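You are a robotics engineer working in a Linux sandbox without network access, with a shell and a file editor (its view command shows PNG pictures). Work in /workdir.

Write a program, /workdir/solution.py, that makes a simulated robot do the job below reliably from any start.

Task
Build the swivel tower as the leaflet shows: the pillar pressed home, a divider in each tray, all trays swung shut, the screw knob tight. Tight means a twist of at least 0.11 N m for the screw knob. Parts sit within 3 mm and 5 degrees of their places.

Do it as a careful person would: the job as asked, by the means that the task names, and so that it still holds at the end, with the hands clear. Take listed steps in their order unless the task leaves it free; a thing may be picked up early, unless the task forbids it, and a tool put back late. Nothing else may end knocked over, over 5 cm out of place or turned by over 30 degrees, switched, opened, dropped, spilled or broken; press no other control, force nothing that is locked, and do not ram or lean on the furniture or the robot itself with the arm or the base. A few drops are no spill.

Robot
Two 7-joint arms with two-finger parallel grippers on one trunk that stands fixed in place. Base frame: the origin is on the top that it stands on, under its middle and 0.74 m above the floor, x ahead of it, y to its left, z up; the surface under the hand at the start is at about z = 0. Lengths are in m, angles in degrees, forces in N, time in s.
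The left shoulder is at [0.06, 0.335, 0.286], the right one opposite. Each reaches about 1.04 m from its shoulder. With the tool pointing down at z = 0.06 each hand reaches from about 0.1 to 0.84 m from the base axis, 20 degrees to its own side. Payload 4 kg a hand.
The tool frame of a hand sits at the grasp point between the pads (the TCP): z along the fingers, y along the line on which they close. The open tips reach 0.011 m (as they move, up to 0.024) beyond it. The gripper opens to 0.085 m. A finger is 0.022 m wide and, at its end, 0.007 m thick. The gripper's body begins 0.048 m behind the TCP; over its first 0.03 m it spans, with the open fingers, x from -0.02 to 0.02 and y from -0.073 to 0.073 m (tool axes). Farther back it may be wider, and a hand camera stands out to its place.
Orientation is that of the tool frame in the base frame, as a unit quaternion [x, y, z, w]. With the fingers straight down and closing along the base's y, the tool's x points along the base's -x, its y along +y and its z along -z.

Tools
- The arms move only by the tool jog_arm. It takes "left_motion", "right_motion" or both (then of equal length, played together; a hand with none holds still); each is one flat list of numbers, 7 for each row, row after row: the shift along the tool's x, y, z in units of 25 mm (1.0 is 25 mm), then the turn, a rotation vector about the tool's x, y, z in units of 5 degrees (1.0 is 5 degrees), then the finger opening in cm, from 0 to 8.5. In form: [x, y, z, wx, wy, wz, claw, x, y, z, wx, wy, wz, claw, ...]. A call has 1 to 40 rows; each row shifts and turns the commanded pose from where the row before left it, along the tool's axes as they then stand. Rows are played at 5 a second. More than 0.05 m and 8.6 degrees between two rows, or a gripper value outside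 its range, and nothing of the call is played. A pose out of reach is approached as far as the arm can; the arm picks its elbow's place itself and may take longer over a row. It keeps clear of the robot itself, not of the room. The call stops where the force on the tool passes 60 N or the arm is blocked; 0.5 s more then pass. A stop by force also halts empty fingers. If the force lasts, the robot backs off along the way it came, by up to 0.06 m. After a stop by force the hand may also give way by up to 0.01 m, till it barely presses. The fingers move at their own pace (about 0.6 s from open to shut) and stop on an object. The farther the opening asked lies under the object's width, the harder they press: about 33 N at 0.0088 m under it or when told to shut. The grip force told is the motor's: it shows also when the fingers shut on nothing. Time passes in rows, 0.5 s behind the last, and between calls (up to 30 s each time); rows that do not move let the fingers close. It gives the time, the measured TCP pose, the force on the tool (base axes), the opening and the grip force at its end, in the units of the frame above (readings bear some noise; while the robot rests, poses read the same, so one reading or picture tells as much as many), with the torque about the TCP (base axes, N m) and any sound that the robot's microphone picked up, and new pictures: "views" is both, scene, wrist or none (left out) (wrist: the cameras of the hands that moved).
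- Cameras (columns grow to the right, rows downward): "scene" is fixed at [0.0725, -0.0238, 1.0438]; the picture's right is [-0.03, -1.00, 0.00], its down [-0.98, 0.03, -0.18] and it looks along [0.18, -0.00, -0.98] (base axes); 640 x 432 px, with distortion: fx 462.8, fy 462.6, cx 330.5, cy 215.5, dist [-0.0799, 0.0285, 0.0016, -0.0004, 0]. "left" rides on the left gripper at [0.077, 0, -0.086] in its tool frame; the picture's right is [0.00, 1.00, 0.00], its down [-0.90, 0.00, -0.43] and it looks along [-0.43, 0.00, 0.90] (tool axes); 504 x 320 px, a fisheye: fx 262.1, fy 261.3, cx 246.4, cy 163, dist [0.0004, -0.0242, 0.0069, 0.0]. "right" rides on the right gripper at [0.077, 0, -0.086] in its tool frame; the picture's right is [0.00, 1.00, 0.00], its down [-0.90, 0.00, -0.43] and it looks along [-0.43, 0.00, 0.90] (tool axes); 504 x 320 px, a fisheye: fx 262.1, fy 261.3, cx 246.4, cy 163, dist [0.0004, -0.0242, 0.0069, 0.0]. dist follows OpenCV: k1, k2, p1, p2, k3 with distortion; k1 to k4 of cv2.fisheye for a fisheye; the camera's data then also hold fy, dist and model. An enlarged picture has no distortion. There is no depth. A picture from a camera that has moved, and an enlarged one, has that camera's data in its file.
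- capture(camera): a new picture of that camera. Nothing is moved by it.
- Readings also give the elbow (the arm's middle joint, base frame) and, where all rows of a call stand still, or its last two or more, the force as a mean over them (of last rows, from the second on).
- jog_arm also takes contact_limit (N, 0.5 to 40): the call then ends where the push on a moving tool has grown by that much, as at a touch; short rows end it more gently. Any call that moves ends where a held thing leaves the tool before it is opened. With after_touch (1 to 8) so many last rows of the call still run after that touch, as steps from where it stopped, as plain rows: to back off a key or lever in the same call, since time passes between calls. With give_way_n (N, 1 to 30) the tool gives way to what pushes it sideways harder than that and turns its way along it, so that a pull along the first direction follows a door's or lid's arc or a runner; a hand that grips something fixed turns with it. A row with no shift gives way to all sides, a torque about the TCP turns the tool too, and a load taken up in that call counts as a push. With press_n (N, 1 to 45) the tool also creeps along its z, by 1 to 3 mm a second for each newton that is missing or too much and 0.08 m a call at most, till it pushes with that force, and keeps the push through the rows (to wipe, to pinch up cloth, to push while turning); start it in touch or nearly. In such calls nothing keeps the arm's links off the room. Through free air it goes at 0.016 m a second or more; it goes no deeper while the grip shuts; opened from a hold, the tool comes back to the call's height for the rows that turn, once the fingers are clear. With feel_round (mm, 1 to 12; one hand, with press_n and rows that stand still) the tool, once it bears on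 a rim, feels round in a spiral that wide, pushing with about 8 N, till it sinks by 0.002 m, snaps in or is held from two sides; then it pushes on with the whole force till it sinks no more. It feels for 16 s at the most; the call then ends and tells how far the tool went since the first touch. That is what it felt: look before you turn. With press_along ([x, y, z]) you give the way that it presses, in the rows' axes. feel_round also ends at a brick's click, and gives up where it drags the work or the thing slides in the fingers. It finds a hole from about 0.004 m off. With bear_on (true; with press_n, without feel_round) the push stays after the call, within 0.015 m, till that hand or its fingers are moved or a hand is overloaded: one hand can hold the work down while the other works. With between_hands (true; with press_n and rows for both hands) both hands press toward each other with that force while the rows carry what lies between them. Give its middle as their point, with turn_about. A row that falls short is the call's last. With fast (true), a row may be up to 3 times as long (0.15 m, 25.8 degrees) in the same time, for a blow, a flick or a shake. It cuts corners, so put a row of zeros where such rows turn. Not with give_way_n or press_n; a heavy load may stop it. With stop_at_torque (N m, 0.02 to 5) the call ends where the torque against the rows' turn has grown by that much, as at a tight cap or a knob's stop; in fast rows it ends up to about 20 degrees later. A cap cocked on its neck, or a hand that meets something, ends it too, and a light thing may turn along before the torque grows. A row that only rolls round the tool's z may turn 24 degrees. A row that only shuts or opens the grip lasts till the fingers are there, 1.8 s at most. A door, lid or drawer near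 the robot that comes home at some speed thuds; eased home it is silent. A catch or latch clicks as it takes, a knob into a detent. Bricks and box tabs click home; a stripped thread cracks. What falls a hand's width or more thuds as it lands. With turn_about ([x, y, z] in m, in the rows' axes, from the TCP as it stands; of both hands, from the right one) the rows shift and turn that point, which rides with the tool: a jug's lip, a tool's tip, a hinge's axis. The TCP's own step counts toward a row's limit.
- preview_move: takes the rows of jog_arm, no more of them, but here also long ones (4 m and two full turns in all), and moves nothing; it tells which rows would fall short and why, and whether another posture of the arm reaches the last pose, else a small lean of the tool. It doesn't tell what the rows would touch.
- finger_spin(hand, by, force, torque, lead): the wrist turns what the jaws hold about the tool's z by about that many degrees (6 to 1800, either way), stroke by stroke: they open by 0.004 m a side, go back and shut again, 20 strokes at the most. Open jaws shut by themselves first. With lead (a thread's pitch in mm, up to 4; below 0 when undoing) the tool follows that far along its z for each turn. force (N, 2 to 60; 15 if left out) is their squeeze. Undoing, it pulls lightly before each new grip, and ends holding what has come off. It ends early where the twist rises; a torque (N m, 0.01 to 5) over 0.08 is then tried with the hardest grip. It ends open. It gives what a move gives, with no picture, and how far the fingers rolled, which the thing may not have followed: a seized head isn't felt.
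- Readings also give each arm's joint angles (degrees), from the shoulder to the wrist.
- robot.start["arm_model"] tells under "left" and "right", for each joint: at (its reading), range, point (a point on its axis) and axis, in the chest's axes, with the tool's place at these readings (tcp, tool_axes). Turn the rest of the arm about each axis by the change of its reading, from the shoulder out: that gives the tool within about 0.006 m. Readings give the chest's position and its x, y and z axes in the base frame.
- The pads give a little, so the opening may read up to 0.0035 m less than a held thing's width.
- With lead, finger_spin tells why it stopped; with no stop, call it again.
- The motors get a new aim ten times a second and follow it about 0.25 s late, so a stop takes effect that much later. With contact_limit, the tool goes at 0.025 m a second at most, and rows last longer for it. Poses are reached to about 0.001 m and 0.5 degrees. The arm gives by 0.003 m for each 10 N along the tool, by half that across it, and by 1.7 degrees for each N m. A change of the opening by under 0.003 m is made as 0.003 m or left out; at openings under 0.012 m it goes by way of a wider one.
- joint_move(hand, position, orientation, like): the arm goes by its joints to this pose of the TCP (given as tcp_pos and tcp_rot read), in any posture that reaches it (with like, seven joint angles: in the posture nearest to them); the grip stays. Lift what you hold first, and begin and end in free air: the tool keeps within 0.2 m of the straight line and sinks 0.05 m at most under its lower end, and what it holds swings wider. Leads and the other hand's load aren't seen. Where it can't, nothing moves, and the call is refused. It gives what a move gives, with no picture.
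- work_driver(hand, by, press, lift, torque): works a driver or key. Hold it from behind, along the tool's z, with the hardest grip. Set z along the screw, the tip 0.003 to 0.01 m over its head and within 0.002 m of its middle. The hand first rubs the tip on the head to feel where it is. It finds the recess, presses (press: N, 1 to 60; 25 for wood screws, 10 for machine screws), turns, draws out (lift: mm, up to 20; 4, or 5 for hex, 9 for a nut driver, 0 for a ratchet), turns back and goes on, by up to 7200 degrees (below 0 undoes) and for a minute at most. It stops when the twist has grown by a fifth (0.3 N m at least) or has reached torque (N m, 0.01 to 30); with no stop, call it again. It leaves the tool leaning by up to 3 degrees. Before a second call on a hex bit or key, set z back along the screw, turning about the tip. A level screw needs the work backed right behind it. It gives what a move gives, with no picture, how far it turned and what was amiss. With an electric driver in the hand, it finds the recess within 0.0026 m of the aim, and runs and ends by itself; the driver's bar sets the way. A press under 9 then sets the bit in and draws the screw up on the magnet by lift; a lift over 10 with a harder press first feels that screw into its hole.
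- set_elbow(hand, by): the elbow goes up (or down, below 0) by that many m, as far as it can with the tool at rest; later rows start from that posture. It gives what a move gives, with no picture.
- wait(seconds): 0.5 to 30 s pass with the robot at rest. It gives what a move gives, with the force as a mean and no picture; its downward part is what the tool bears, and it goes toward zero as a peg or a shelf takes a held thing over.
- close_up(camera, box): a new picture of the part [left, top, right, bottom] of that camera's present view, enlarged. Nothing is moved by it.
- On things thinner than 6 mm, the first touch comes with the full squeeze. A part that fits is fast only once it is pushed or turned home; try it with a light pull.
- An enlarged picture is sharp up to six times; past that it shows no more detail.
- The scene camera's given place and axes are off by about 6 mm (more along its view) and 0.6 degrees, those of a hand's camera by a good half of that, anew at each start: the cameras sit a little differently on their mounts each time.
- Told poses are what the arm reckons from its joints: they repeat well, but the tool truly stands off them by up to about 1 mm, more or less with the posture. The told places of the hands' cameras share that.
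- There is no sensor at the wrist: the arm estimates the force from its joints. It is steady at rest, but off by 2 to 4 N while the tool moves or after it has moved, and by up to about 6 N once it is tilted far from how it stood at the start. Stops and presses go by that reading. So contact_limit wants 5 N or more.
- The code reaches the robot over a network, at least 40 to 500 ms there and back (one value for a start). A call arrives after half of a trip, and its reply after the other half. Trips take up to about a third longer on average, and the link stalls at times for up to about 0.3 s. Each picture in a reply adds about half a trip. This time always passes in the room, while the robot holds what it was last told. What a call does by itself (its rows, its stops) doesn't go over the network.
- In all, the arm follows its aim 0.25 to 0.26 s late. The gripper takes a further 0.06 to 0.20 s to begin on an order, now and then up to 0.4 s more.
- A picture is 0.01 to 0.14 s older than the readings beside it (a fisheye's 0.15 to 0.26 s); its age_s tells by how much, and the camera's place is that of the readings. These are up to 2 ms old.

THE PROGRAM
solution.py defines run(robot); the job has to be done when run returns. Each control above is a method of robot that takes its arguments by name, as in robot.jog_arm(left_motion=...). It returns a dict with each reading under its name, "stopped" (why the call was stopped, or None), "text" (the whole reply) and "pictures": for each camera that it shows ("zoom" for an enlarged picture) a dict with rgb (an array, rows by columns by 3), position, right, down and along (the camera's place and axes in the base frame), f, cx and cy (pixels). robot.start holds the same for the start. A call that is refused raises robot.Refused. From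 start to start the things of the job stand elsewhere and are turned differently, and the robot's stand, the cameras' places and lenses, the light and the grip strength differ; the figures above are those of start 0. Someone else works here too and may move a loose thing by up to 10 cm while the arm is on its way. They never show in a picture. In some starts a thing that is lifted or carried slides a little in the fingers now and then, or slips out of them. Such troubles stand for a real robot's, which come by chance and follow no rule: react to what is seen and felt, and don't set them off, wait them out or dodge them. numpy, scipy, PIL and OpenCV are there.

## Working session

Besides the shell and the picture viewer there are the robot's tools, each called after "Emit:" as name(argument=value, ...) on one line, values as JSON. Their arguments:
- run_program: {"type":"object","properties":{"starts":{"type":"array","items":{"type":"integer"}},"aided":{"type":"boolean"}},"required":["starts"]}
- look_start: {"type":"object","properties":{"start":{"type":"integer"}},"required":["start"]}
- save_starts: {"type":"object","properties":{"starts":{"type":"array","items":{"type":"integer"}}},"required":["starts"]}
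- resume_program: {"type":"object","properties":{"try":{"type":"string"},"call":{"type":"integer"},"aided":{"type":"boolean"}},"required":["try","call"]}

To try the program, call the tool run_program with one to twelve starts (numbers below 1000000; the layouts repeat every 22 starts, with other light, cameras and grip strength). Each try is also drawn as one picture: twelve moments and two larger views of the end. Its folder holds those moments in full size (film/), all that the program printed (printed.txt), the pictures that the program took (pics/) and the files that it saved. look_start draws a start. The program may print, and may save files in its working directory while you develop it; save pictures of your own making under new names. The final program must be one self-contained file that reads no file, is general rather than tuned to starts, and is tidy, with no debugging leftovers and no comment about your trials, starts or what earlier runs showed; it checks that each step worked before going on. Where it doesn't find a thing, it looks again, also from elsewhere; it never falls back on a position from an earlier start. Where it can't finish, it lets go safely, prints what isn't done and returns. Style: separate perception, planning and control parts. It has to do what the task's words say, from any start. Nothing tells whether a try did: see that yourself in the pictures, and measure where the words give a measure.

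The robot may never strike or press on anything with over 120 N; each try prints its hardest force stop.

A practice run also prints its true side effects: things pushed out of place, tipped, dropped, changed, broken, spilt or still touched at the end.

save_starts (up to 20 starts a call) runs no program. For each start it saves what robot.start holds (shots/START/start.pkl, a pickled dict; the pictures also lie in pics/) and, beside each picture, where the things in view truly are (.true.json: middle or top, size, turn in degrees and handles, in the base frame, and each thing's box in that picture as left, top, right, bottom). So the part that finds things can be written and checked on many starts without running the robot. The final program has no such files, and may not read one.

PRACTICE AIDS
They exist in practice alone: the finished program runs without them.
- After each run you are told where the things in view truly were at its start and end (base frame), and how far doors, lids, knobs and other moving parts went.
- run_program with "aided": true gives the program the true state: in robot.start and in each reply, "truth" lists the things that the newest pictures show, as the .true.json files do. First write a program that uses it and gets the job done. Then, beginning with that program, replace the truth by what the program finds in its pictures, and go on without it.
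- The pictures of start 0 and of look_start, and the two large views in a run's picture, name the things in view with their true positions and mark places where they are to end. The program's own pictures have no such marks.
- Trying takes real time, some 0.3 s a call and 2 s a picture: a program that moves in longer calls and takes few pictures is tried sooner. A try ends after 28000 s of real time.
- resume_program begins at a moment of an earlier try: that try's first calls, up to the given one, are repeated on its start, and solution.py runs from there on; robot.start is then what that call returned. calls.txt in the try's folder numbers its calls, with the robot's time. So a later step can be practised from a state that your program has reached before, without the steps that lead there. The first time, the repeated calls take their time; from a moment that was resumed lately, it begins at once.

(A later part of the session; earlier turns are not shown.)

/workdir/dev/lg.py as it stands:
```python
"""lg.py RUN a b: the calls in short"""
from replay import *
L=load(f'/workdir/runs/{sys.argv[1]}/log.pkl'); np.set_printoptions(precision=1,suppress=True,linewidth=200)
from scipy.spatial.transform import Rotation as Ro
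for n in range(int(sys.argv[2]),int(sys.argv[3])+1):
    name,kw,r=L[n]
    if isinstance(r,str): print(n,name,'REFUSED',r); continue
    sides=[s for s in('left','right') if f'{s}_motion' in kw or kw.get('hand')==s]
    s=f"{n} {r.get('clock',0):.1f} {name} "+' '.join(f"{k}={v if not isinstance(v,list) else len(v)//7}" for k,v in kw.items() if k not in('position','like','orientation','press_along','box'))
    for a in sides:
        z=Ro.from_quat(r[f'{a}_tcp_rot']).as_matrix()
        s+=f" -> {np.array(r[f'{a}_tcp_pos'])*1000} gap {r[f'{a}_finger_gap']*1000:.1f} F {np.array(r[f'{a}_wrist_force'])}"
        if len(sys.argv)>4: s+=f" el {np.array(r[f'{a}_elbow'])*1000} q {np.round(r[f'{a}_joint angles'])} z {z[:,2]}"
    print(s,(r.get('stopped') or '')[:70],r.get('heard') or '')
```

Emit:
run_program(starts=[74,75,76,77,78,79,80,81,82,83,84,85])

```text
start 74: the program ran to its end; ended at 807 s after 452 calls; force stops 0; side effects: none; picture: runs/034_start74/film.png
truly, at the start (base frame, m): tower foot middle [0.189, -0.108, 0.076], turned 2.0 degrees; blue round tray middle [0.217, -0.262, 0.012], turned -66.0 degrees; white divider middle [0.48, -0.233, 0.018], turned 0.0 degrees; green round tray middle [0.16, 0.229, 0.012], turned -82.0 degrees; white divider middle [0.48, -0.259, 0.018], turned 0.0 degrees; yellow round tray middle [0.369, -0.314, 0.012], turned -10.0 degrees; white divider middle [0.48, -0.285, 0.018], turned 0.0 degrees; orange round tray middle [0.294, 0.073, 0.012], turned -87.0 degrees; white divider middle [0.48, -0.311, 0.018], turned 0.0 degrees; red round tray middle [0.462, 0.119, 0.012], turned 119.0 degrees; white divider middle [0.48, -0.337, 0.018], turned 0.0 degrees; tower lid middle [0.365, -0.117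, 0.012], turned -5.0 degrees; white pillar middle [0.475, -0.13, 0.068], turned -90.0 degrees; screw knob middle [0.642, -0.365, 0.011], turned 84.0 degrees; sloping panel middle [0.355, -0.437, 0.043], turned -90.0 degrees; sloping panel middle [0.355, -0.471, 0.043], turned -90.0 degrees
truly, at the end (base frame, m): tower foot middle [0.185, -0.104, 0.076], turned -2.0 degrees; blue round tray middle [0.191, -0.107, 0.027], turned -3.0 degrees; white divider middle [0.19, -0.114, 0.124], turned -3.0 degrees; green round tray middle [0.191, -0.107, 0.051], turned -3.0 degrees; yellow round tray middle [0.191, -0.107, 0.075], turned -3.0 degrees; orange round tray middle [0.191, -0.107, 0.099], turned -3.0 degrees; red round tray middle [0.191, -0.107, 0.123], turned -3.0 degrees; tower lid middle [0.183, -0.102, 0.148], turned -2.0 degrees; white pillar middle [0.142, -0.111, 0.08], turned -123.0 degrees; screw knob middle [0.193, -0.061, 0.154], turned -23.0 degrees; big cardboard bundle middle [0.465, 0.47, 0.018], turned -90.0 degrees; jute twine reel middle [0.395, 0.215, 0.022], turned -90.0 degrees; black thread reel middle [0.225, -0.39, 0.017], turned -90.0 degrees
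divider of the blue tray: the left arm fell short: stopped (left hand): the held thing left the tool; the commanded pose is now the measured one
orange tray: the fingers closed to 0.0 mm
[2180 0 -0] [2192 0.5 0] [2205 0.5 -0] The tower is built.

start 75: the program ran to its end; ended at 717 s after 392 calls; force stops 0; side effects: none; picture: runs/034_start75/film.png
truly, at the start (base frame, m): tower foot middle [0.279, -0.303, 0.076], turned 13.0 degrees; blue round tray middle [0.094, -0.457, 0.012], turned -33.0 degrees; white divider middle [0.48, -0.433, 0.018], turned 0.0 degrees; green round tray middle [0.26, 0.029, 0.012], turned -176.0 degrees; white divider middle [0.48, -0.459, 0.018], turned 0.0 degrees; yellow round tray middle [0.354, -0.466, 0.012], turned -172.0 degrees; white divider middle [0.48, -0.485, 0.018], turned 0.0 degrees; orange round tray middle [0.213, -0.141, 0.012], turned -93.0 degrees; white divider middle [0.48, -0.511, 0.018], turned 0.0 degrees; red round tray middle [0.482, -0.089, 0.012], turned 175.0 degrees; white divider middle [0.48, -0.537, 0.018], turned 0.0 degrees; tower lid middle [0.44, -0.225, 0.012], turned -100.0 degrees; white pillar middle [0.475, -0.33, 0.068], turned -90.0 degrees; screw knob middle [0.229, -0.492, 0.011], turned 90.0 degrees; sloping panel middle [0.355, -0.637, 0.043], turned -90.0 degrees; sloping panel middle [0.355, -0.671, 0.043], turned -90.0 degrees
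truly, at the end (base frame, m): tower foot middle [0.278, -0.302, 0.076], turned -3.0 degrees; blue round tray middle [0.284, -0.305, 0.027], turned -3.0 degrees; green round tray middle [0.285, -0.306, 0.051], turned -3.0 degrees; yellow round tray middle [0.285, -0.306, 0.075], turned -3.0 degrees; orange round tray middle [0.285, -0.306, 0.099], turned -3.0 degrees; red round tray middle [0.285, -0.306, 0.123], turned -3.0 degrees; tower lid middle [0.276, -0.299, 0.148], turned -3.0 degrees; white pillar middle [0.235, -0.309, 0.08], turned -168.0 degrees; screw knob middle [0.287, -0.26, 0.154], turned 72.0 degrees; jute twine reel middle [0.395, 0.015, 0.022], turned -90.0 degrees; red pot lid middle [0.22, -0.7, 0.013], turned -90.0 degrees; leaflet middle [0.643, -0.248, 0.133], turned -90.0 degrees; black thread reel middle [0.225, -0.59, 0.017], turned -90.0 degrees; sloping panel middle [0.355, -0.637, 0.043], turned -90.0 degrees
divider of the green tray: it does not sit right
[2179 0 -1] [2206 1 -8] The tower is built.

start 76: the program ran to its end; ended at 840 s after 385 calls; force stops 0; side effects: none; picture: runs/034_start76/film.png
truly, at the start (base frame, m): tower foot middle [0.236, -0.008, 0.076], turned -77.0 degrees; blue round tray middle [0.067, -0.183, 0.012], turned -48.0 degrees; white divider middle [0.43, -0.183, 0.018], turned 0.0 degrees; green round tray middle [0.183, 0.285, 0.012], turned -100.0 degrees; white divider middle [0.43, -0.209, 0.018], turned 0.0 degrees; yellow round tray middle [0.258, -0.155, 0.012], turned 76.0 degrees; white divider middle [0.43, -0.235, 0.018], turned 0.0 degrees; orange round tray middle [0.216, 0.151, 0.012], turned -90.0 degrees; white divider middle [0.43, -0.261,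 0.018], turned 0.0 degrees; red round tray middle [0.365, 0.182, 0.012], turned -83.0 degrees; white divider middle [0.43, -0.287, 0.018], turned 0.0 degrees; tower lid middle [0.404, 0.046, 0.012], turned -76.0 degrees; white pillar middle [0.425, -0.08, 0.068], turned -90.0 degrees; screw knob middle [0.179, -0.262, 0.011], turned 13.0 degrees; leaflet middle [0.585, -0.055, 0.133], turned -89.0 degrees; jute twine reel middle [0.345, 0.265, 0.022], turned -90.0 degrees
truly, at the end (base frame, m): tower foot middle [0.24, -0.002, 0.076], turned -89.0 degrees; blue round tray middle [0.238, -0.009, 0.027], turned -89.0 degrees; green round tray middle [0.238, -0.009, 0.051], turned -89.0 degrees; yellow round tray middle [0.238, -0.009, 0.075], turned -89.0 degrees; orange round tray middle [0.238, -0.008, 0.099], turned -89.0 degrees; red round tray middle [0.238, -0.008, 0.123], turned -89.0 degrees; tower lid middle [0.242, 0.0, 0.148], turned -89.0 degrees; white pillar middle [0.231, 0.041, 0.08], turned -119.0 degrees; screw knob middle [0.283, -0.008, 0.154], turned 45.0 degrees; leaflet middle [0.585, -0.055, 0.133], turned -89.0 degrees; jute twine reel middle [0.345, 0.265, 0.022], turned -90.0 degrees; black thread reel middle [0.175, -0.34, 0.017], turned -90.0 degrees; sloping panel middle [0.305, -0.387, 0.043], turned -90.0 degrees
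[2165 0 0] [2249 0.5 -5] [2263 0.5 -3] The tower is built.

start 77: the program ran to its end; ended at 746 s after 427 calls; force stops 0; side effects: none; picture: runs/034_start77/film.png
truly, at the start (base frame, m): tower foot middle [0.225, 0.252, 0.076], turned 166.0 degrees; blue round tray middle [0.164, 0.055, 0.012], turned 141.0 degrees; white divider middle [0.48, 0.067, 0.018], turned 0.0 degrees; green round tray middle [0.248, 0.524, 0.012], turned -90.0 degrees; white divider middle [0.48, 0.041, 0.018], turned 0.0 degrees; yellow round tray middle [0.337, 0.047, 0.012], turned -158.0 degrees; white divider middle [0.48, 0.015, 0.018], turned 0.0 degrees; orange round tray middle [0.21, 0.412, 0.012], turned -82.0 degrees; white divider middle [0.48, -0.011, 0.018], turned 0.0 degrees; red round tray middle [0.391, 0.423, 0.012], turned 70.0 degrees; white divider middle [0.48, -0.037, 0.018], turned 0.0 degrees; tower lid middle [0.4, 0.275, 0.012], turned -78.0 degrees; white pillar middle [0.475, 0.17, 0.068], turned -90.0 degrees; screw knob middle [0.36, 0.157, 0.011], turned 95.0 degrees; jute twine reel middle [0.395, 0.515, 0.022], turned -90.0 degrees; sloping panel middle [0.355, -0.137, 0.043], turned -90.0 degrees
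truly, at the end (base frame, m): tower foot middle [0.224, 0.248, 0.076], turned 169.0 degrees; blue round tray middle [0.219, 0.251, 0.027], turned 169.0 degrees; green round tray middle [0.219, 0.251, 0.051], turned 169.0 degrees; yellow round tray middle [0.218, 0.251, 0.075], turned 169.0 degrees; orange round tray middle [0.218, 0.251, 0.099], turned 169.0 degrees; red round tray middle [0.219, 0.252, 0.123], turned 169.0 degrees; white divider middle [0.221, 0.257, 0.124], turned -11.0 degrees; tower lid middle [0.227, 0.244, 0.148], turned 169.0 degrees; white pillar middle [0.268, 0.248, 0.08], turned -71.0 degrees; screw knob middle [0.21, 0.207, 0.154], turned -67.0 degrees; leaflet middle [0.638, 0.21, 0.133], turned -90.0 degrees; jute twine reel middle [0.395, 0.515, 0.022], turned -90.0 degrees; black thread reel middle [0.225, -0.09, 0.017], turned -90.0 degrees; sloping panel middle [0.355, -0.137, 0.043], turned -90.0 degrees
divider of the blue tray: it met something above its place
orange tray: it stuck on the rod
orange tray: its place is out of reach with this grip
[2165 0 1] [2179 0.5 2] [2193 0.5 -0] The tower is built.

start 78: the program ran to its end; ended at 705 s after 408 calls; force stops 0; side effects: none; picture: runs/034_start78/film.png
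truly, at the start (base frame, m): tower foot middle [0.229, -0.074, 0.076], turned 15.0 degrees; blue round tray middle [0.055, -0.162, 0.012], turned 12.0 degrees; white divider middle [0.48, -0.233, 0.018], turned 0.0 degrees; green round tray middle [0.279, 0.23, 0.012], turned 180.0 degrees; white divider middle [0.48, -0.259, 0.018], turned 0.0 degrees; yellow round tray middle [0.352, -0.293, 0.012], turned -167.0 degrees; white divider middle [0.48, -0.285, 0.018], turned 0.0 degrees; orange round tray middle [0.196, 0.106, 0.012], turned -102.0 degrees; white divider middle [0.48, -0.311, 0.018], turned 0.0 degrees; red round tray middle [0.356, 0.097, 0.012], turned -96.0 degrees; white divider middle [0.48, -0.337, 0.018], turned 0.0 degrees; tower lid middle [0.462, -0.038, 0.012], turned 19.0 degrees; white pillar middle [0.475, -0.13, 0.068], turned -90.0 degrees; screw knob middle [0.399, -0.169, 0.011], turned -168.0 degrees; leaflet middle [0.642, -0.084, 0.133], turned -90.0 degrees; jute twine reel middle [0.395, 0.215, 0.022], turned -90.0 degrees
truly, at the end (base frame, m): tower foot middle [0.222, -0.071, 0.076], turned 4.0 degrees; blue round tray middle [0.228, -0.073, 0.027], turned 4.0 degrees; green round tray middle [0.228, -0.073, 0.051], turned 4.0 degrees; yellow round tray middle [0.228, -0.073, 0.075], turned 3.0 degrees; orange round tray middle [0.228, -0.073, 0.099], turned 3.0 degrees; red round tray middle [0.228, -0.074, 0.123], turned 3.0 degrees; tower lid middle [0.218, -0.069, 0.148], turned 4.0 degrees; white pillar middle [0.179, -0.083, 0.08], turned -132.0 degrees; screw knob middle [0.225, -0.028, 0.154], turned -179.0 degrees; sloping panel middle [0.355, -0.471, 0.043], turned -90.0 degrees; sloping panel middle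 [0.355, -0.437, 0.043], turned -90.0 degrees; sloping panel middle [0.355, -0.505, 0.043], turned -90.0 degrees; sloping panel middle [0.355, -0.539, 0.043], turned -90.0 degrees; yellow pot lid middle [0.49, -0.448, 0.013], turned -90.0 degrees; orange pot lid middle [0.49, -0.528, 0.013], turned -90.0 degrees; black thread reel middle [0.225, -0.39, 0.017], turned -90.0 degrees
divider of the green tray: the left arm fell short: stopped in row 4 (left hand): the held thing left the tool; the commanded pose is now the measured one
orange tray: the fingers closed to 0.0 mm
red tray: its sleeve caught on the rod
[2165 0 1] [2206 1 -10] The tower is built.

start 79: the program ran to its end; ended at 582 s after 350 calls; force stops 0; side effects: none; picture: runs/034_start79/film.png
truly, at the start (base frame, m): tower foot middle [0.215, 0.53, 0.076], turned 106.0 degrees; blue round tray middle [0.181, 0.379, 0.012], turned 88.0 degrees; white divider middle [0.48, 0.367, 0.018], turned 0.0 degrees; green round tray middle [0.106, 0.798, 0.012], turned 86.0 degrees; white divider middle [0.48, 0.341, 0.018], turned 0.0 degrees; yellow round tray middle [0.301, 0.333, 0.012], turned 178.0 degrees; white divider middle [0.48, 0.315, 0.018], turned 0.0 degrees; orange round tray middle [0.266, 0.715, 0.012], turned -104.0 degrees; white divider middle [0.48, 0.289, 0.018], turned 0.0 degrees; red round tray middle [0.435, 0.709, 0.012], turned -109.0 degrees; white divider middle [0.48, 0.263, 0.018], turned 0.0 degrees; tower lid middle [0.382, 0.56, 0.012], turned -87.0 degrees; white pillar middle [0.475, 0.47, 0.068], turned -90.0 degrees; screw knob middle [0.424, 0.45, 0.011], turned -162.0 degrees; sloping panel middle [0.355, 0.061, 0.043], turned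 -90.0 degrees; sloping panel middle [0.355, 0.095, 0.043], turned -90.0 degrees
truly, at the end (base frame, m): tower foot middle [0.215, 0.529, 0.076], turned 102.0 degrees; blue round tray middle [0.216, 0.535, 0.027], turned 102.0 degrees; green round tray middle [0.216, 0.536, 0.051], turned 102.0 degrees; yellow round tray middle [0.216, 0.536, 0.075], turned 102.0 degrees; orange round tray middle [0.216, 0.536, 0.099], turned 102.0 degrees; red round tray middle [0.216, 0.536, 0.123], turned 102.0 degrees; tower lid middle [0.213, 0.525, 0.148], turned 102.0 degrees; white pillar middle [0.233, 0.489, 0.08], turned -78.0 degrees; screw knob middle [0.172, 0.526, 0.154], turned 89.0 degrees; sloping panel middle [0.355, 0.061, 0.043], turned -90.0 degrees; sloping panel middle [0.355, 0.095, 0.043], turned -90.0 degrees; sloping panel middle [0.355, 0.129, 0.043], turned -90.0 degrees; sloping panel middle [0.355, 0.163, 0.043], turned -90.0 degrees; red pot lid middle [0.22, 0.1, 0.013], turned -90.0 degrees; grooved base middle [0.3, -0.1, 0.008], turned -90.0 degrees; black thread reel middle [0.225, 0.21, 0.017], turned -90.0 degrees
[2180 0.5 -2] [2194 0.5 -0] The tower is built.

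start 80: the program ran to its end; ended at 671 s after 284 calls; force stops 0; side effects: none; picture: runs/034_start80/film.png
truly, at the start (base frame, m): tower foot middle [0.198, -0.053, 0.076], turned 101.0 degrees; blue round tray middle [0.229, -0.276, 0.012], turned 172.0 degrees; white divider middle [0.48, -0.233, 0.018], turned 0.0 degrees; green round tray middle [0.116, 0.155, 0.012], turned 19.0 degrees; white divider middle [0.48, -0.259, 0.018], turned 0.0 degrees; yellow round tray middle [0.375, -0.271, 0.012], turned -160.0 degrees; white divider middle [0.48, -0.285, 0.018], turned 0.0 degrees; orange round tray middle [0.268, 0.113, 0.012], turned -74.0 degrees; white divider middle [0.48, -0.311, 0.018], turned 0.0 degrees; red round tray middle [0.44, 0.113, 0.012], turned -77.0 degrees; white divider middle [0.48, -0.337, 0.018], turned 0.0 degrees; tower lid middle [0.423, -0.037, 0.012], turned 157.0 degrees; white pillar middle [0.475, -0.13, 0.068], turned -90.0 degrees; screw knob middle [0.29, -0.39, 0.011], turned -71.0 degrees; jute twine reel middle [0.395, 0.215, 0.022], turned -90.0 degrees; leaflet middle [0.639, -0.09, 0.133], turned -90.0 degrees
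truly, at the end (base frame, m): tower foot middle [0.201, -0.07, 0.076], turned 101.0 degrees; blue round tray middle [0.202, -0.061, 0.027], turned 103.0 degrees; white divider middle [0.386, -0.119, 0.01], turned 135.0 degrees; green round tray middle [0.116, 0.155, 0.012], turned 19.0 degrees; white divider middle [0.48, -0.259, 0.018], turned 0.0 degrees; yellow round tray middle [0.375, -0.271, 0.012], turned -160.0 degrees; white divider middle [0.48, -0.285, 0.018], turned 0.0 degrees; orange round tray middle [0.268, 0.113, 0.012], turned -74.0 degrees; white divider middle [0.48, -0.311, 0.018], turned 0.0 degrees; red round tray middle [0.44, 0.113, 0.012], turned -77.0 degrees; white divider middle [0.48, -0.337, 0.018], turned 0.0 degrees; tower lid middle [0.423, -0.037, 0.012], turned 157.0 degrees; white pillar middle [0.218, -0.11, 0.08], turned -109.0 degrees; screw knob middle [0.29, -0.39, 0.011], turned -71.0 degrees; sloping panel middle [0.355, -0.471, 0.043], turned -90.0 degrees; sloping panel middle [0.355, -0.437, 0.043], turned -90.0 degrees
divider of the blue tray: the right arm fell short: stopped in row 4 (right hand): the held thing left the tool; the commanded pose is now the measured one
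divider of the blue tray: it met something above its place
divider of the blue tray: its place is out of reach with this grip
divider of the blue tray: it met something above its place
divider of the blue tray: it met something above its place
divider of the blue tray: the left arm fell short: stopped (left hand): the held thing left the tool; the commanded pose is now the measured one
Stopped: Defeat('the foot is nowhere to be seen'). Not done: divider of the blue tray, green tray, divider of the green tray, yellow tray, divider of the yellow tray, orange tray, divider of the orange tray, red tray, divider of the red tray, lid, knob, tightening.

start 81: the program ran to its end; ended at 648 s after 396 calls; force stops 0; side effects: none; picture: runs/034_start81/film.png
truly, at the start (base frame, m): tower foot middle [0.253, 0.245, 0.076], turned -92.0 degrees; blue round tray middle [0.132, 0.076, 0.012], turned 171.0 degrees; white divider middle [0.48, 0.067, 0.018], turned 0.0 degrees; green round tray middle [0.215, 0.539, 0.012], turned 83.0 degrees; white divider middle [0.48, 0.041, 0.018], turned 0.0 degrees; yellow round tray middle [0.335, 0.062, 0.012], turned -7.0 degrees; white divider middle [0.48, 0.015, 0.018], turned 0.0 degrees; orange round tray middle [0.197, 0.4, 0.012], turned -12.0 degrees; white divider middle [0.48, -0.011, 0.018], turned 0.0 degrees; red round tray middle [0.414, 0.395, 0.012], turned -82.0 degrees; white divider middle [0.48, -0.037, 0.018], turned 0.0 degrees; tower lid middle [0.388, 0.276, 0.012], turned -90.0 degrees; white pillar middle [0.475, 0.17, 0.068], turned -90.0 degrees; screw knob middle [0.147, 0.188, 0.011], turned 57.0 degrees; sloping panel middle [0.355, -0.137, 0.043], turned -90.0 degrees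; sloping panel middle [0.355, -0.171, 0.043], turned -90.0 degrees
truly, at the end (base frame, m): tower foot middle [0.251, 0.256, 0.076], turned -104.0 degrees; blue round tray middle [0.247, 0.251, 0.027], turned -105.0 degrees; green round tray middle [0.247, 0.251, 0.051], turned -105.0 degrees; yellow round tray middle [0.247, 0.251, 0.075], turned -104.0 degrees; orange round tray middle [0.247, 0.251, 0.099], turned -104.0 degrees; white divider middle [0.241, 0.253, 0.1], turned 76.0 degrees; red round tray middle [0.247, 0.251, 0.123], turned -104.0 degrees; tower lid middle [0.254, 0.258, 0.148], turned -104.0 degrees; white pillar middle [0.253, 0.3, 0.08], turned -74.0 degrees; screw knob middle [0.291, 0.239, 0.154], turned -151.0 degrees; jute twine reel middle [0.395, 0.515, 0.022], turned -90.0 degrees; leaflet middle [0.638, 0.207, 0.133], turned -88.0 degrees; black thread reel middle [0.225, -0.09, 0.017], turned -90.0 degrees; big cardboard bundle middle [0.465, 0.77, 0.018], turned -90.0 degrees; sloping panel middle [0.355, -0.137, 0.043], turned -90.0 degrees
knob: the fingers closed to 0.0 mm
[2110 0.0 -1] [2250 0.5 -5] [2263 1 -7] The tower is built.

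start 82: the program ran to its end; ended at 695 s after 388 calls; force stops 0; side effects: none; picture: runs/034_start82/film.png
truly, at the start (base frame, m): tower foot middle [0.239, -0.185, 0.076], turned -35.0 degrees; blue round tray middle [0.22, -0.362, 0.012], turned 91.0 degrees; white divider middle [0.48, -0.333, 0.018], turned 0.0 degrees; green round tray middle [0.217, 0.12, 0.012], turned -94.0 degrees; white divider middle [0.48, -0.359, 0.018], turned 0.0 degrees; yellow round tray middle [0.349, -0.364, 0.012], turned -165.0 degrees; white divider middle [0.48, -0.385, 0.018], turned 0.0 degrees; orange round tray middle [0.184, 0.003, 0.012], turned -83.0 degrees; white divider middle [0.48, -0.411, 0.018], turned 0.0 degrees; red round tray middle [0.417, 0.01, 0.012], turned 103.0 degrees; white divider middle [0.48, -0.437, 0.018], turned 0.0 degrees; tower lid middle [0.412, -0.129, 0.012], turned -100.0 degrees; white pillar middle [0.475, -0.23, 0.068], turned -90.0 degrees; screw knob middle [0.336, -0.469, 0.011], turned -103.0 degrees; jute twine reel middle [0.395, 0.115, 0.022], turned -90.0 degrees; sloping panel middle [0.355, -0.537, 0.043], turned -90.0 degrees
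truly, at the end (base frame, m): tower foot middle [0.24, -0.184, 0.076], turned -38.0 degrees; blue round tray middle [0.243, -0.19, 0.027], turned -38.0 degrees; green round tray middle [0.243, -0.19, 0.051], turned -38.0 degrees; yellow round tray middle [0.243, -0.19, 0.075], turned -38.0 degrees; orange round tray middle [0.243, -0.19, 0.099], turned -38.0 degrees; red round tray middle [0.243, -0.19, 0.123], turned -38.0 degrees; white divider middle [0.238, -0.195, 0.124], turned -38.0 degrees; tower lid middle [0.239, -0.181, 0.148], turned -38.0 degrees; white pillar middle [0.201, -0.165, 0.08], turned -52.0 degrees; screw knob middle [0.272, -0.154, 0.154], turned 114.0 degrees; jute twine reel middle [0.395, 0.115, 0.022], turned -90.0 degrees; big cardboard bundle middle [0.465, 0.37, 0.018], turned -90.0 degrees; leaflet middle [0.644, -0.202, 0.133], turned -90.0 degrees; black thread reel middle [0.225, -0.49, 0.017], turned -90.0 degrees
blue tray: the right arm fell short: out of reach
divider of the blue tray: it met something above its place
[2178 0 -0] [2219 0.5 0] [2233 0.5 -0] The tower is built.

start 83: the program ran to its end; ended at 799 s after 426 calls; force stops 0; side effects: none; picture: runs/034_start83/film.png
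truly, at the start (base frame, m): tower foot middle [0.299, 0.261, 0.076], turned -90.0 degrees; blue round tray middle [0.243, -0.004, 0.012], turned -88.0 degrees; white divider middle [0.48, 0.067, 0.018], turned 0.0 degrees; green round tray middle [0.283, 0.525, 0.012], turned -78.0 degrees; white divider middle [0.48, 0.041, 0.018], turned 0.0 degrees; yellow round tray middle [0.198, 0.117, 0.012], turned -169.0 degrees; white divider middle [0.48, 0.015, 0.018], turned 0.0 degrees; orange round tray middle [0.268, 0.411, 0.012], turned -89.0 degrees; white divider middle [0.48, -0.011, 0.018], turned 0.0 degrees; red round tray middle [0.444, 0.397, 0.012], turned -88.0 degrees; white divider middle [0.48, -0.037, 0.018], turned 0.0 degrees; tower lid middle [0.439, 0.28, 0.012], turned -86.0 degrees; white pillar middle [0.475, 0.17, 0.068], turned -90.0 degrees; screw knob middle [0.341, 0.162, 0.011], turned -6.0 degrees; jute twine reel middle [0.395, 0.515, 0.022], turned -90.0 degrees; sloping panel middle [0.355, -0.137, 0.043], turned -90.0 degrees
truly, at the end (base frame, m): tower foot middle [0.304, 0.266, 0.076], turned -95.0 degrees; blue round tray middle [0.301, 0.261, 0.027], turned -95.0 degrees; green round tray middle [0.301, 0.261, 0.051], turned -95.0 degrees; yellow round tray middle [0.301, 0.261, 0.075], turned -95.0 degrees; white divider middle [0.294, 0.261, 0.124], turned 85.0 degrees; orange round tray middle [0.301, 0.261, 0.099], turned -94.0 degrees; red round tray middle [0.301, 0.261, 0.123], turned -94.0 degrees; tower lid middle [0.307, 0.269, 0.148], turned -94.0 degrees; white pillar middle [0.298, 0.31, 0.08], turned -80.0 degrees; screw knob middle [0.346, 0.257, 0.154], turned -37.0 degrees; jute twine reel middle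 [0.395, 0.515, 0.022], turned -90.0 degrees; leaflet middle [0.639, 0.21, 0.133], turned -90.0 degrees; big cardboard bundle middle [0.465, 0.77, 0.018], turned -90.0 degrees; black thread reel middle [0.225, -0.09, 0.017], turned -90.0 degrees
divider of the green tray: the right arm fell short: stopped in row 4 (right hand): the held thing left the tool; the commanded pose is now the measured one
divider of the yellow tray: the right arm fell short: stopped in row 7 (right hand): the held thing left the tool; the commanded pose is now the measured one
[2165 0 0] [2171 1 -4] The tower is built.

start 84: the program ran to its end; ended at 1139 s after 617 calls; force stops 0; side effects: none; picture: runs/034_start84/film.png
truly, at the start (base frame, m): tower foot middle [0.224, -0.081, 0.076], turned -102.0 degrees; blue round tray middle [0.176, -0.239, 0.012], turned -101.0 degrees; white divider middle [0.48, -0.183, 0.018], turned 0.0 degrees; green round tray middle [0.203, 0.257, 0.012], turned 175.0 degrees; white divider middle [0.48, -0.209, 0.018], turned 0.0 degrees; yellow round tray middle [0.375, -0.221, 0.012], turned -160.0 degrees; white divider middle [0.48, -0.235, 0.018], turned 0.0 degrees; orange round tray middle [0.187, 0.119, 0.012], turned 173.0 degrees; white divider middle [0.48, -0.261, 0.018], turned 0.0 degrees; red round tray middle [0.336, 0.16, 0.012], turned 102.0 degrees; white divider middle [0.48, -0.287, 0.018], turned 0.0 degrees; tower lid middle [0.472, 0.051, 0.012], turned -3.0 degrees; white pillar middle [0.475, -0.08, 0.068], turned -90.0 degrees; screw knob middle [0.388, -0.328, 0.011], turned -80.0 degrees; jute twine reel middle [0.395, 0.265, 0.022], turned -90.0 degrees; sloping panel middle [0.355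, -0.387, 0.043], turned -90.0 degrees
truly, at the end (base frame, m): tower foot middle [0.24, -0.068, 0.076], turned -123.0 degrees; blue round tray middle [0.235, -0.072, 0.027], turned -123.0 degrees; green round tray middle [0.235, -0.072, 0.051], turned -123.0 degrees; white divider middle [0.23, -0.068, 0.124], turned -123.0 degrees; yellow round tray middle [0.235, -0.072, 0.075], turned -123.0 degrees; orange round tray middle [0.235, -0.072, 0.099], turned -123.0 degrees; red round tray middle [0.235, -0.072, 0.123], turned -123.0 degrees; tower lid middle [0.243, -0.067, 0.148], turned -122.0 degrees; white pillar middle [0.256, -0.027, 0.08], turned -78.0 degrees; screw knob middle [0.273, -0.097, 0.154], turned 129.0 degrees; jute twine reel middle [0.395, 0.265, 0.022], turned -90.0 degrees; black thread reel middle [0.225, -0.34, 0.017], turned -90.0 degrees; sloping panel middle [0.355, -0.387, 0.043], turned -90.0 degrees; leaflet middle [0.64, -0.028, 0.133], turned -91.0 degrees; sloping panel middle [0.355, -0.421, 0.043], turned -90.0 degrees; sloping panel middle [0.355, -0.455, 0.043], turned -90.0 degrees
divider of the green tray: it does not sit right
divider of the green tray: it does not sit right
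divider of the green tray: it does not sit right
divider of the green tray: it does not sit right
divider of the green tray: it does not sit right
divider of the green tray: the left arm fell short: stopped in row 4 (left hand): the held thing left the tool; the commanded pose is now the measured one
divider of the green tray: the left arm fell short: stopped (left hand): the held thing left the tool; the commanded pose is now the measured one
red tray: the right arm fell short: stopped in row 13 (right hand): the held thing left the tool; the commanded pose is now the measured one
[2110 0 -0] [2179 0.5 -0] [2206 1 -11] The tower is built.

start 85: the program ran to its end; ended at 629 s after 376 calls; force stops 0; side effects: none; picture: runs/034_start85/film.png
truly, at the start (base frame, m): tower foot middle [0.296, 0.211, 0.076], turned -177.0 degrees; blue round tray middle [0.143, 0.047, 0.012], turned 134.0 degrees; white divider middle [0.48, 0.067, 0.018], turned 0.0 degrees; green round tray middle [0.282, 0.53, 0.012], turned -86.0 degrees; white divider middle [0.48, 0.041, 0.018], turned 0.0 degrees; yellow round tray middle [0.319, 0.041, 0.012], turned -104.0 degrees; white divider middle [0.48, 0.015, 0.018], turned 0.0 degrees; orange round tray middle [0.213, 0.361, 0.012], turned -89.0 degrees; white divider middle [0.48, -0.011, 0.018], turned 0.0 degrees; red round tray middle [0.47, 0.414, 0.012], turned 169.0 degrees; white divider middle [0.48, -0.037, 0.018], turned 0.0 degrees; tower lid middle [0.436, 0.257, 0.012], turned -91.0 degrees; white pillar middle [0.475, 0.17, 0.068], turned -90.0 degrees; screw knob middle [0.599, -0.067, 0.011], turned 85.0 degrees; jute twine reel middle [0.395, 0.515, 0.022], turned -90.0 degrees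; big cardboard bundle middle [0.465, 0.77, 0.018], turned -90.0 degrees
truly, at the end (base frame, m): tower foot middle [0.297, 0.211, 0.076], turned -178.0 degrees; blue round tray middle [0.291, 0.213, 0.027], turned -179.0 degrees; green round tray middle [0.291, 0.213, 0.051], turned -179.0 degrees; yellow round tray middle [0.291, 0.213, 0.075], turned -179.0 degrees; orange round tray middle [0.291, 0.213, 0.099], turned -178.0 degrees; white divider middle [0.292, 0.22, 0.1], turned 2.0 degrees; red round tray middle [0.291, 0.213, 0.123], turned -178.0 degrees; white divider middle [0.291, 0.219, 0.124], turned 2.0 degrees; tower lid middle [0.299, 0.209, 0.148], turned -178.0 degrees; white pillar middle [0.339, 0.222, 0.08], turned -88.0 degrees; screw knob middle [0.292, 0.168, 0.154], turned -78.0 degrees; jute twine reel middle [0.395, 0.515, 0.022], turned -90.0 degrees; black thread reel middle [0.225, -0.09, 0.017], turned -90.0 degrees; big cardboard bundle middle [0.465, 0.77, 0.018], turned -90.0 degrees; leaflet middle [0.639, 0.21, 0.133], turned -90.0 degrees; sloping panel middle [0.355, -0.137, 0.043], turned -90.0 degrees
[2165 0 0] [2235 0.5 -0] [2249 0.5 -0] The tower is built.
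```

```bash
cd /workdir/dev; export OMP_NUM_THREADS=1; (python3 tr.py 034_start84 300 60 > /tmp/a.txt &); python3 tr.py 034_start80 > /tmp/b.txt; cat /tmp/b.txt; sleep 15; cat /tmp/a.txt
```

```text
[9] survey ['(206,-45,0) y101 t0', 'stand (475,-130,0) y-0 t0', 'rack (480,-285,0) y-0 t0', 'pillar (475,-130,4) y-0 t0', 'he blue tray (481,-233,8) y-0 t0', 'e green tray (480,-259,8) y-0 t0', ' yellow tray (480,-285,8) y-0 t0', ' orange tray (480,-311,8) y-0 t0', 'the red tray (480,-337,8) y-0 t0', 'blue tray (231,-269,0) y172 t0', 'green tray (118,148,-0) y19 t0', 'yellow tray (374,-265,0) y-160 t0', 'orange tray (262,111,-0) y-74 t0', 'red tray (434,111,-0) y-77 t0', 'lid (419,-23,-0) y157 t0', 'knob (290,-389,-0) y0 t0']
[9] plan pillar left direct True cost 0.0 lean 0
[13] look_again True (476,-130,4) y-0 t0
[29] note pillar (216,-94,14) y-19 t0 built True
[29] plan blue tray left direct True cost 1.2 lean 12
[31] look_again True (231,-270,0) y172 t0
[52] note blue tray (207,-47,15) y101 t0 built True
[52] plan divider of the blue tray right direct True cost 3.1 lean 6
[55] look_again True (481,-233,8) y-0 t0
[59] divider of the blue tray: the right arm fell short: stopped in row 4 (right hand): the held thing left the tool; the commanded pose is now the measured one
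[69] strays (481,-233,0) y0 t0 0.12 ['(480,-233,7) y-1 t0']
[75] strays (480,-233,17) y-1 t0 0.08 ['(480,-233,8) y-0 t0']
[75] note divider of the blue tray (480,-233,8) y-0 t0 built False
[75] plan divider of the blue tray right direct True cost 3.1 lean 6
[77] look_again True (480,-233,8) y-0 t0
[89] divider of the blue tray: it met something above its place
[97] set_down (325,0,0) y-45 t0
[97] divider of the blue tray: its place is out of reach with this grip
[101] plan divider of the blue tray right direct True cost 3.0 lean 24
[104] look_again True (326,0,0) y-45 t0
[121] divider of the blue tray: it met something above its place
[136] divider of the blue tray: it met something above its place
[144] set_down (385,-120,0) y90 t0
[144] plan divider of the blue tray left direct True cost 2.6 lean 6
[147] look_again True (386,-134,0) y91 t0
[194] divider of the blue tray: the left arm fell short: stopped (left hand): the held thing left the tool; the commanded pose is now the measured one
[202] strays (224,-187,0) y0 t0 0.12 ['(231,-195,0) y108 t0']
[208] strays (231,-195,10) y108 t0 0.08 ['(231,-195,0) y108 t0']
[208] note divider of the blue tray (231,-195,0) y108 t0 built False
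[208] plan divider of the blue tray left direct True cost 3.1 lean 6
[210] look_again True (230,-196,0) y108 t0
[278] Stopped: Defeat('the foot is nowhere to be seen'). Not done: divider of the blue tray, green tray, divider of the green tray, yellow tray, divider of the yellow tray, orange tray, divider of the orange tray, red tray, divider of the red tray, lid, knob, tightening.
[283] set_down (385,-120,0) y135 t0
[73] note divider of the blue tray (215,-85,18) y77 t0 built True
[73] plan green tray right direct True cost 2.3 lean 0
[77] look_again True (204,264,1) y175 t0
[95] note green tray (215,-85,39) y-103 t1 built True
[95] plan divider of the green tray left direct True cost 1.8 lean 17
[98] look_again True (481,-210,8) y-0 t0
[116] note divider of the green tray (216,-86,43) y76 t0 built False
[118] note divider of the green tray (216,-85,42) y76 t0 built False
[120] note divider of the green tray (217,-86,42) y76 t0 built False
[120] divider of the green tray: it does not sit right
[124] plan divider of the green tray left direct True cost 2.3 lean 17
[126] look_again True (216,-85,42) y76 t0
[143] note divider of the green tray (217,-85,42) y75 t0 built False
[145] note divider of the green tray (217,-84,43) y75 t0 built False
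[147] note divider of the green tray (218,-85,43) y75 t0 built False
[147] divider of the green tray: it does not sit right
[151] plan divider of the green tray left direct True cost 3.3 lean 17
[153] look_again True (216,-85,43) y75 t0
[170] note divider of the green tray (218,-83,42) y73 t0 built False
[172] note divider of the green tray (217,-82,42) y73 t0 built False
[174] note divider of the green tray (219,-83,42) y73 t0 built False
[174] divider of the green tray: it does not sit right
[178] plan divider of the green tray left direct True cost 4.2 lean 17
[180] look_again True (218,-83,42) y73 t0
[197] note divider of the green tray (218,-82,42) y71 t0 built False
[199] note divider of the green tray (218,-82,42) y72 t0 built False
[201] note divider of the green tray (219,-82,43) y71 t0 built False
[201] divider of the green tray: it does not sit right
[205] plan divider of the green tray left direct True cost 5.2 lean 17
[207] look_again True (218,-83,43) y71 t0
[224] note divider of the green tray (220,-79,43) y69 t0 built False
[226] note divider of the green tray (220,-79,42) y70 t0 built False
[228] note divider of the green tray (220,-80,42) y69 t0 built False
[228] divider of the green tray: it does not sit right
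[232] plan divider of the green tray left direct True cost 6.2 lean 17
[234] look_again True (219,-80,42) y69 t0
[240] divider of the green tray: the left arm fell short: stopped in row 4 (left hand): the held thing left the tool; the commanded pose is now the measured one
[250] strays (182,-68,0) y0 t0 0.12 ['(222,-108,60) y99 t86', '(228,-108,43) y1 t0']
[256] strays (232,-106,61) y99 t86 0.08 ['(222,-108,60) y99 t85']
[256] note divider of the green tray (222,-108,60) y99 t85 built False
[256] plan divider of the green tray right direct False cost 0.6 lean 55
[259] look_again True (224,-107,60) y99 t85
[274] hand_over left
[276] divider of the green tray: the left arm fell short: stopped (left hand): the held thing left the tool; the commanded pose is now the measured one
[287] strays (354,-23,0) y0 t0 0.12 ['(349,-19,2) y56 t90']
[293] strays (357,-24,2) y56 t90 0.08 ['(349,-19,2) y56 t91']
[293] note divider of the green tray (349,-19,2) y56 t91 built False
[293] plan divider of the green tray right direct True cost 4.6 lean 6
[296] look_again True (481,-235,8) y-0 t0
end
```

View /workdir/runs/034_start80/film.png

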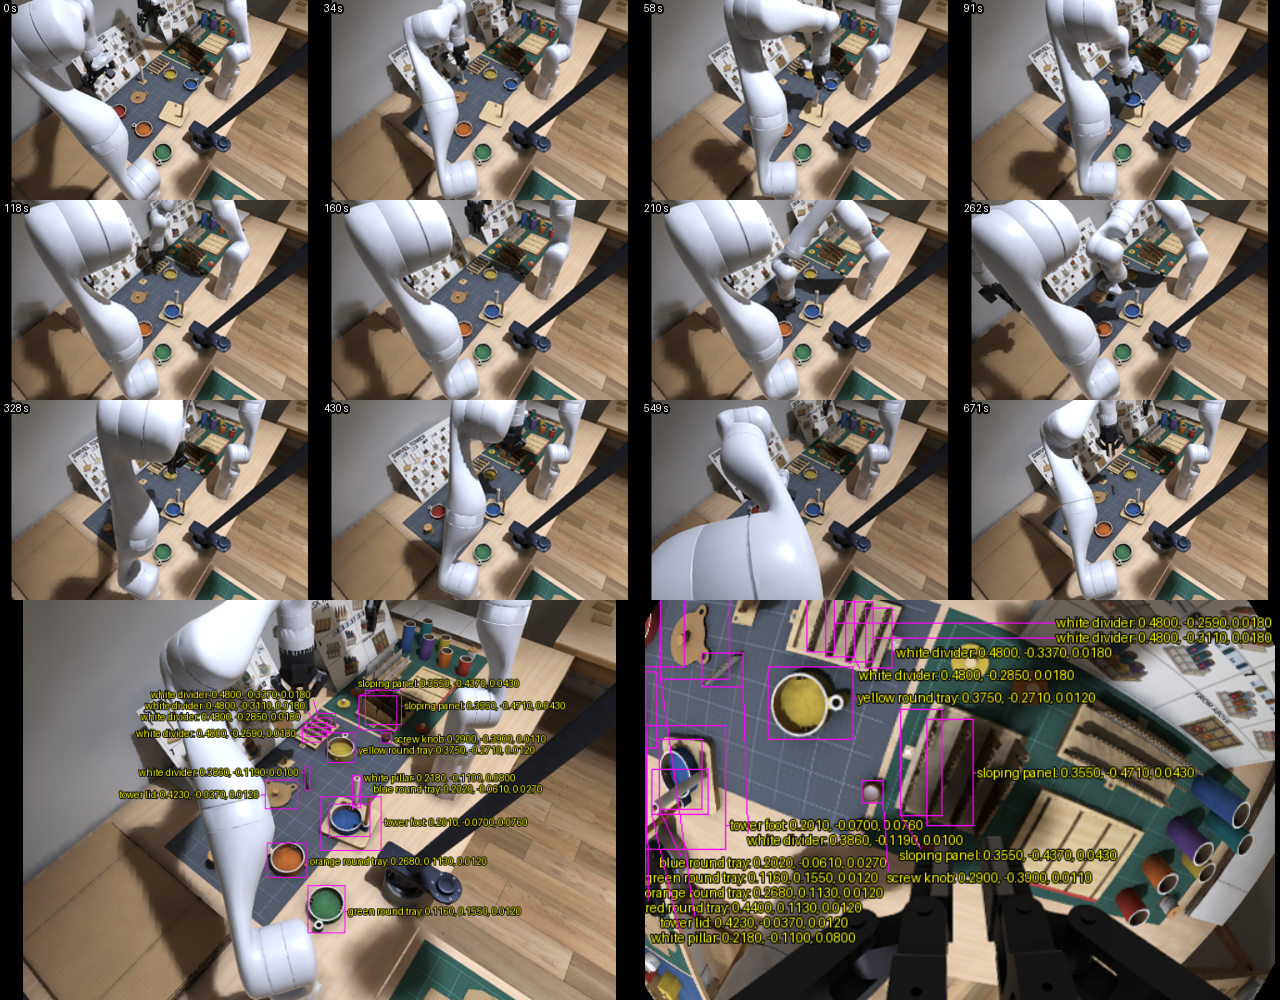

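```bash
cd /workdir/dev; export OMP_NUM_THREADS=1; python3 lg.py 034_start80 75 216 | cut -c1-150 | grep -v 'jog_arm [a-z]*_motion=[0-9]* -> .*\]  $' ; cat util.py | head -40
```

```text
75 0.0 close_up camera=right  
77 0.0 close_up camera=right  
79 179.6 jog_arm right_motion=5 contact_limit=7 -> [ 461.5 -232.8   42.3] gap 14.9 F [-1.4  0.3  0.5]  
81 182.5 jog_arm right_motion=4 contact_limit=7 -> [ 461.7 -232.7   59.2] gap 3.1 F [-0.1  1.9  0.1]  
84 0.0 capture camera=right  
86 0.0 close_up camera=right  
88 195.0 jog_arm right_motion=13 contact_limit=7 -> [203.8 -30.1  52.5] gap 3.1 F [2.3 0.3 1.8]  
89 0.0 close_up camera=right  
91 199.5 jog_arm right_motion=7 contact_limit=7 -> [204.1 -29.8  82.5] gap 3.1 F [0.6 1.3 1. ]  
93 0.0 close_up camera=right  
95 209.7 jog_arm right_motion=8 contact_limit=7 -> [312.6  12.8  34.6] gap 3.1 F [2.2 0.7 1.4] stopped in row 8 (right hand): the force on the tool ch
100 217.1 jog_arm right_motion=6 contact_limit=7 -> [312.3  13.3  94.8] gap 12.0 F [ 1.1  0.1 -1. ]  
104 0.0 close_up camera=right  
106 225.8 jog_arm right_motion=5 contact_limit=7 -> [336.9 -10.8  35.7] gap 14.9 F [-0.2  2.1 -0.1]  
108 228.9 jog_arm right_motion=4 contact_limit=7 -> [337.5 -10.5  52.5] gap 3.1 F [-1.1  2.8 -1.2]  
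111 0.0 capture camera=right  
113 0.0 close_up camera=right  
115 242.9 jog_arm right_motion=13 contact_limit=7 -> [204.  -34.7  67.5] gap 3.1 F [-0.1  1.9  2.1] stopped in row 11 (right hand): the force on the t
116 244.4 jog_arm right_motion=5 contact_limit=7 -> [204.1 -34.7  67.5] gap 3.1 F [0.3 1.5 2.2] stopped in row 3 (right hand): the force on the tool c
117 246.5 jog_arm right_motion=9 contact_limit=7 -> [204.  -35.5  67.7] gap 3.1 F [0.4 0.7 2.5] stopped in row 6 (right hand): the force on the tool c
118 248.6 jog_arm right_motion=9 contact_limit=7 -> [204.7 -34.9  66.8] gap 3.1 F [0.5 1.4 1.2] stopped in row 6 (right hand): the force on the tool c
119 250.7 jog_arm right_motion=9 contact_limit=7 -> [203.1 -35.6  67.3] gap 3.1 F [2.4 0.6 1.7] stopped in row 6 (right hand): the force on the tool c
120 252.9 jog_arm right_motion=9 contact_limit=7 -> [205.4 -35.2  67.4] gap 3.1 F [ 2.4  0.2 -0.2] stopped in row 6 (right hand): the force on the too
121 255.0 jog_arm right_motion=9 contact_limit=7 -> [203.2 -35.1  67.7] gap 3.1 F [1.2 0.7 2.5] stopped in row 6 (right hand): the force on the tool c
123 258.2 jog_arm right_motion=6 contact_limit=7 -> [203.3 -34.9  98.1] gap 3.1 F [ 2.4  1.9 -0.3]  
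126 0.0 capture camera=right  
128 0.0 close_up camera=right  
130 270.4 jog_arm right_motion=13 contact_limit=7 -> [208.9 -50.5  65.8] gap 3.1 F [0.8 0.3 1.7] stopped in row 13 (right hand): the force on the tool
131 271.8 jog_arm right_motion=3 contact_limit=7 -> [209.  -50.4  65.7] gap 3.1 F [1.3 0.2 1.8] stopped in row 2 (right hand): the force on the tool c
132 274.4 jog_arm right_motion=9 contact_limit=7 -> [208.9 -49.5  66.2] gap 3.1 F [ 1.9 -1.   1.8] stopped in row 8 (right hand): the force on the too
133 277.0 jog_arm right_motion=9 contact_limit=7 -> [208.9 -49.1  65.7] gap 3.1 F [-0.4  0.2  0.8] stopped in row 8 (right hand): the force on the too
134 279.6 jog_arm right_motion=9 contact_limit=7 -> [207.4 -49.7  65.8] gap 3.1 F [1.2 0.7 1.7] stopped in row 8 (right hand): the force on the tool c
135 282.3 jog_arm right_motion=9 contact_limit=7 -> [210.  -49.7  65.8] gap 3.1 F [1.2 1.5 1.2] stopped in row 8 (right hand): the force on the tool c
136 284.8 jog_arm right_motion=9 contact_limit=7 -> [208.7 -49.8  65.8] gap 3.1 F [1.1 0.5 1.2] stopped in row 8 (right hand): the force on the tool c
138 288.0 jog_arm right_motion=6 contact_limit=7 -> [208.6 -49.7  96.1] gap 3.1 F [1.4 0.1 0.2]  
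140 0.0 close_up camera=right  
142 298.7 jog_arm right_motion=8 contact_limit=7 -> [ 385.7 -120.    48. ] gap 3.1 F [0.8 1.  2.5] stopped in row 8 (right hand): the force on the too
147 0.0 close_up camera=left  
149 311.8 jog_arm left_motion=5 contact_limit=7 -> [ 385.7 -116.2   36.3] gap 13.9 F [-1.1  0.7 -1.2]  
151 314.6 jog_arm left_motion=4 contact_limit=7 -> [ 386.  -116.5   52.8] gap 3.1 F [-0.9  0.1 -1.1]  
154 0.0 capture camera=left  
156 0.0 capture camera=left  
158 0.0 capture camera=left  
160 0.0 capture camera=left  
161 339.0 joint_move hand=left -> [ 220.1 -298.7  320. ] gap 3.1 F [-1.5  0.5 -0.9]  
163 0.0 capture camera=left  
164 347.3 joint_move hand=left -> [ 219.8 -299.   319.7] gap 3.1 F [ 0.2 -0.7 -0.2]  
166 0.0 capture camera=left  
168 0.0 capture camera=left  
170 0.0 capture camera=left  
171 367.9 joint_move hand=left -> [220.  201.1 319.7] gap 3.1 F [-1.3  0.7 -1.3]  
173 0.0 capture camera=left  
175 0.0 capture camera=left  
177 0.0 capture camera=left  
179 0.0 capture camera=left  
181 0.0 capture camera=left  
183 0.0 capture camera=left  
185 0.0 capture camera=left  
187 0.0 capture camera=left  
189 0.0 capture camera=left  
191 0.0 capture camera=left  
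193 0.0 capture camera=left  
194 428.3 joint_move hand=left -> [ 219.2 -173.   318. ] gap 0.0 F [-0.2  0.3 -1.9] stopped (left hand): the held thing left the tool; the commanded p
198 0.0 close_up camera=left  
200 0.0 close_up camera=left  
202 0.0 close_up camera=left  
204 0.0 close_up camera=left  
206 0.0 close_up camera=left  
208 0.0 close_up camera=left  
210 0.0 close_up camera=left  
212 494.5 jog_arm left_motion=5 contact_limit=7 -> [ 235.  -213.6   34. ] gap 14.9 F [-0.3  0.5 -1.2]  
214 497.4 jog_arm left_motion=4 contact_limit=7 -> [ 235.8 -214.8   50.9] gap 3.1 F [-0.1  1.1 -1.8]  
import pickle,sys,json,time; sys.path.insert(0,'/workdir/dev')
from core import *
from mont import mont; from PIL import Image
np.set_printoptions(precision=3,suppress=True,linewidth=200)
def save(ims,cols=3,f='/workdir/dev/v.png'): Image.fromarray(mont(ims,cols)).save(f)
def overlay(view,bodies,solids=(),scale=2,crop=None,label='',gain=1.0):
    im=cv2.resize(np.clip(view.picture['rgb']*gain,0,255).astype(np.uint8),None,fx=scale,fy=scale,interpolation=cv2.INTER_CUBIC)
    allp=[]
    for b in bodies:
        oth=[s for o in bodies if o is not b for s in o.solids()]
        t=EdgeTrace(b,view,[*solids,*oth])
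        if t.count<1: continue
        bl=t.blur(0.4*MM); t.scan(2*bl.max()); off,w=t.nearest(bl)
        for p,ww in zip(t.pixels,w):
            cv2.circle(im,tuple(np.rint(((p+0.5)*scale-0.5)*8).astype(int)),8,(0,255,0) if ww>0.4 else (255,0,255),-1,cv2.LINE_AA,3)
        allp.append(t.pixels)
    if crop and allp:
        c=(np.vstack(allp).min(0)+np.vstack(allp).max(0))/2*scale
        x,y=np.clip(c-crop/2,0,np.maximum(np.array(im.shape[1::-1])-crop,0)).astype(int); im=im[y:y+crop,x:x+crop].copy()
    cv2.putText(im,label,(4,16),0,0.5,(255,255,0),1)
    return im
OFF={'tower foot':(6.5,-8.5),'tower lid':(9.5,-11)}
def true_pose(t):
    off=OFF.get(t['name'],(0,-6.5) if 'tray' in t['name'] else (0,0))
    return shift(t['centre'][0],t['centre'][1],t['foot_top_z'][0])@turn_z(t['yaw'])@shift(off[0]*MM,off[1]*MM)
def shape_of(n):
    return TRAY if 'tray' in n else {'tower foot':FOOT,'tower lid':LID,'white pillar':PILLAR,'white divider':DIVIDER,'screw knob':KNOB}.get(n)
def zoom(path,mount=None):
    p=pickle.load(open(path,'rb'))
    cover=[s.moved(p['tool']) for s in hand_solids(p['gap'])+finger_solids(p['gap'])] if 'tool' in p else []
    return View(p,mount or Mount(0.004,0.4),cover)
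def fitdims(make,p0,items,doubts=(1.5,1,0.7,0.5,0.3,0.25,0.2,0.2),solids=(),prior=3.0):
    """items: (pose, view); make(p)->Shape with constant sample count"""
    p=np.array(p0,float)
    for d in doubts:
        A=np.eye(len(p))/prior**2; b=A@(np.array(p0)-p); ws=[]
        for pose,v in items:
            sh=make(p); t=EdgeTrace(Body(sh,pose),v,solids)
            if t.count<3: continue
            eye=place(inv(pose),v.pose[:3,3]); S=sh.samples(eye)[:,:3]
```

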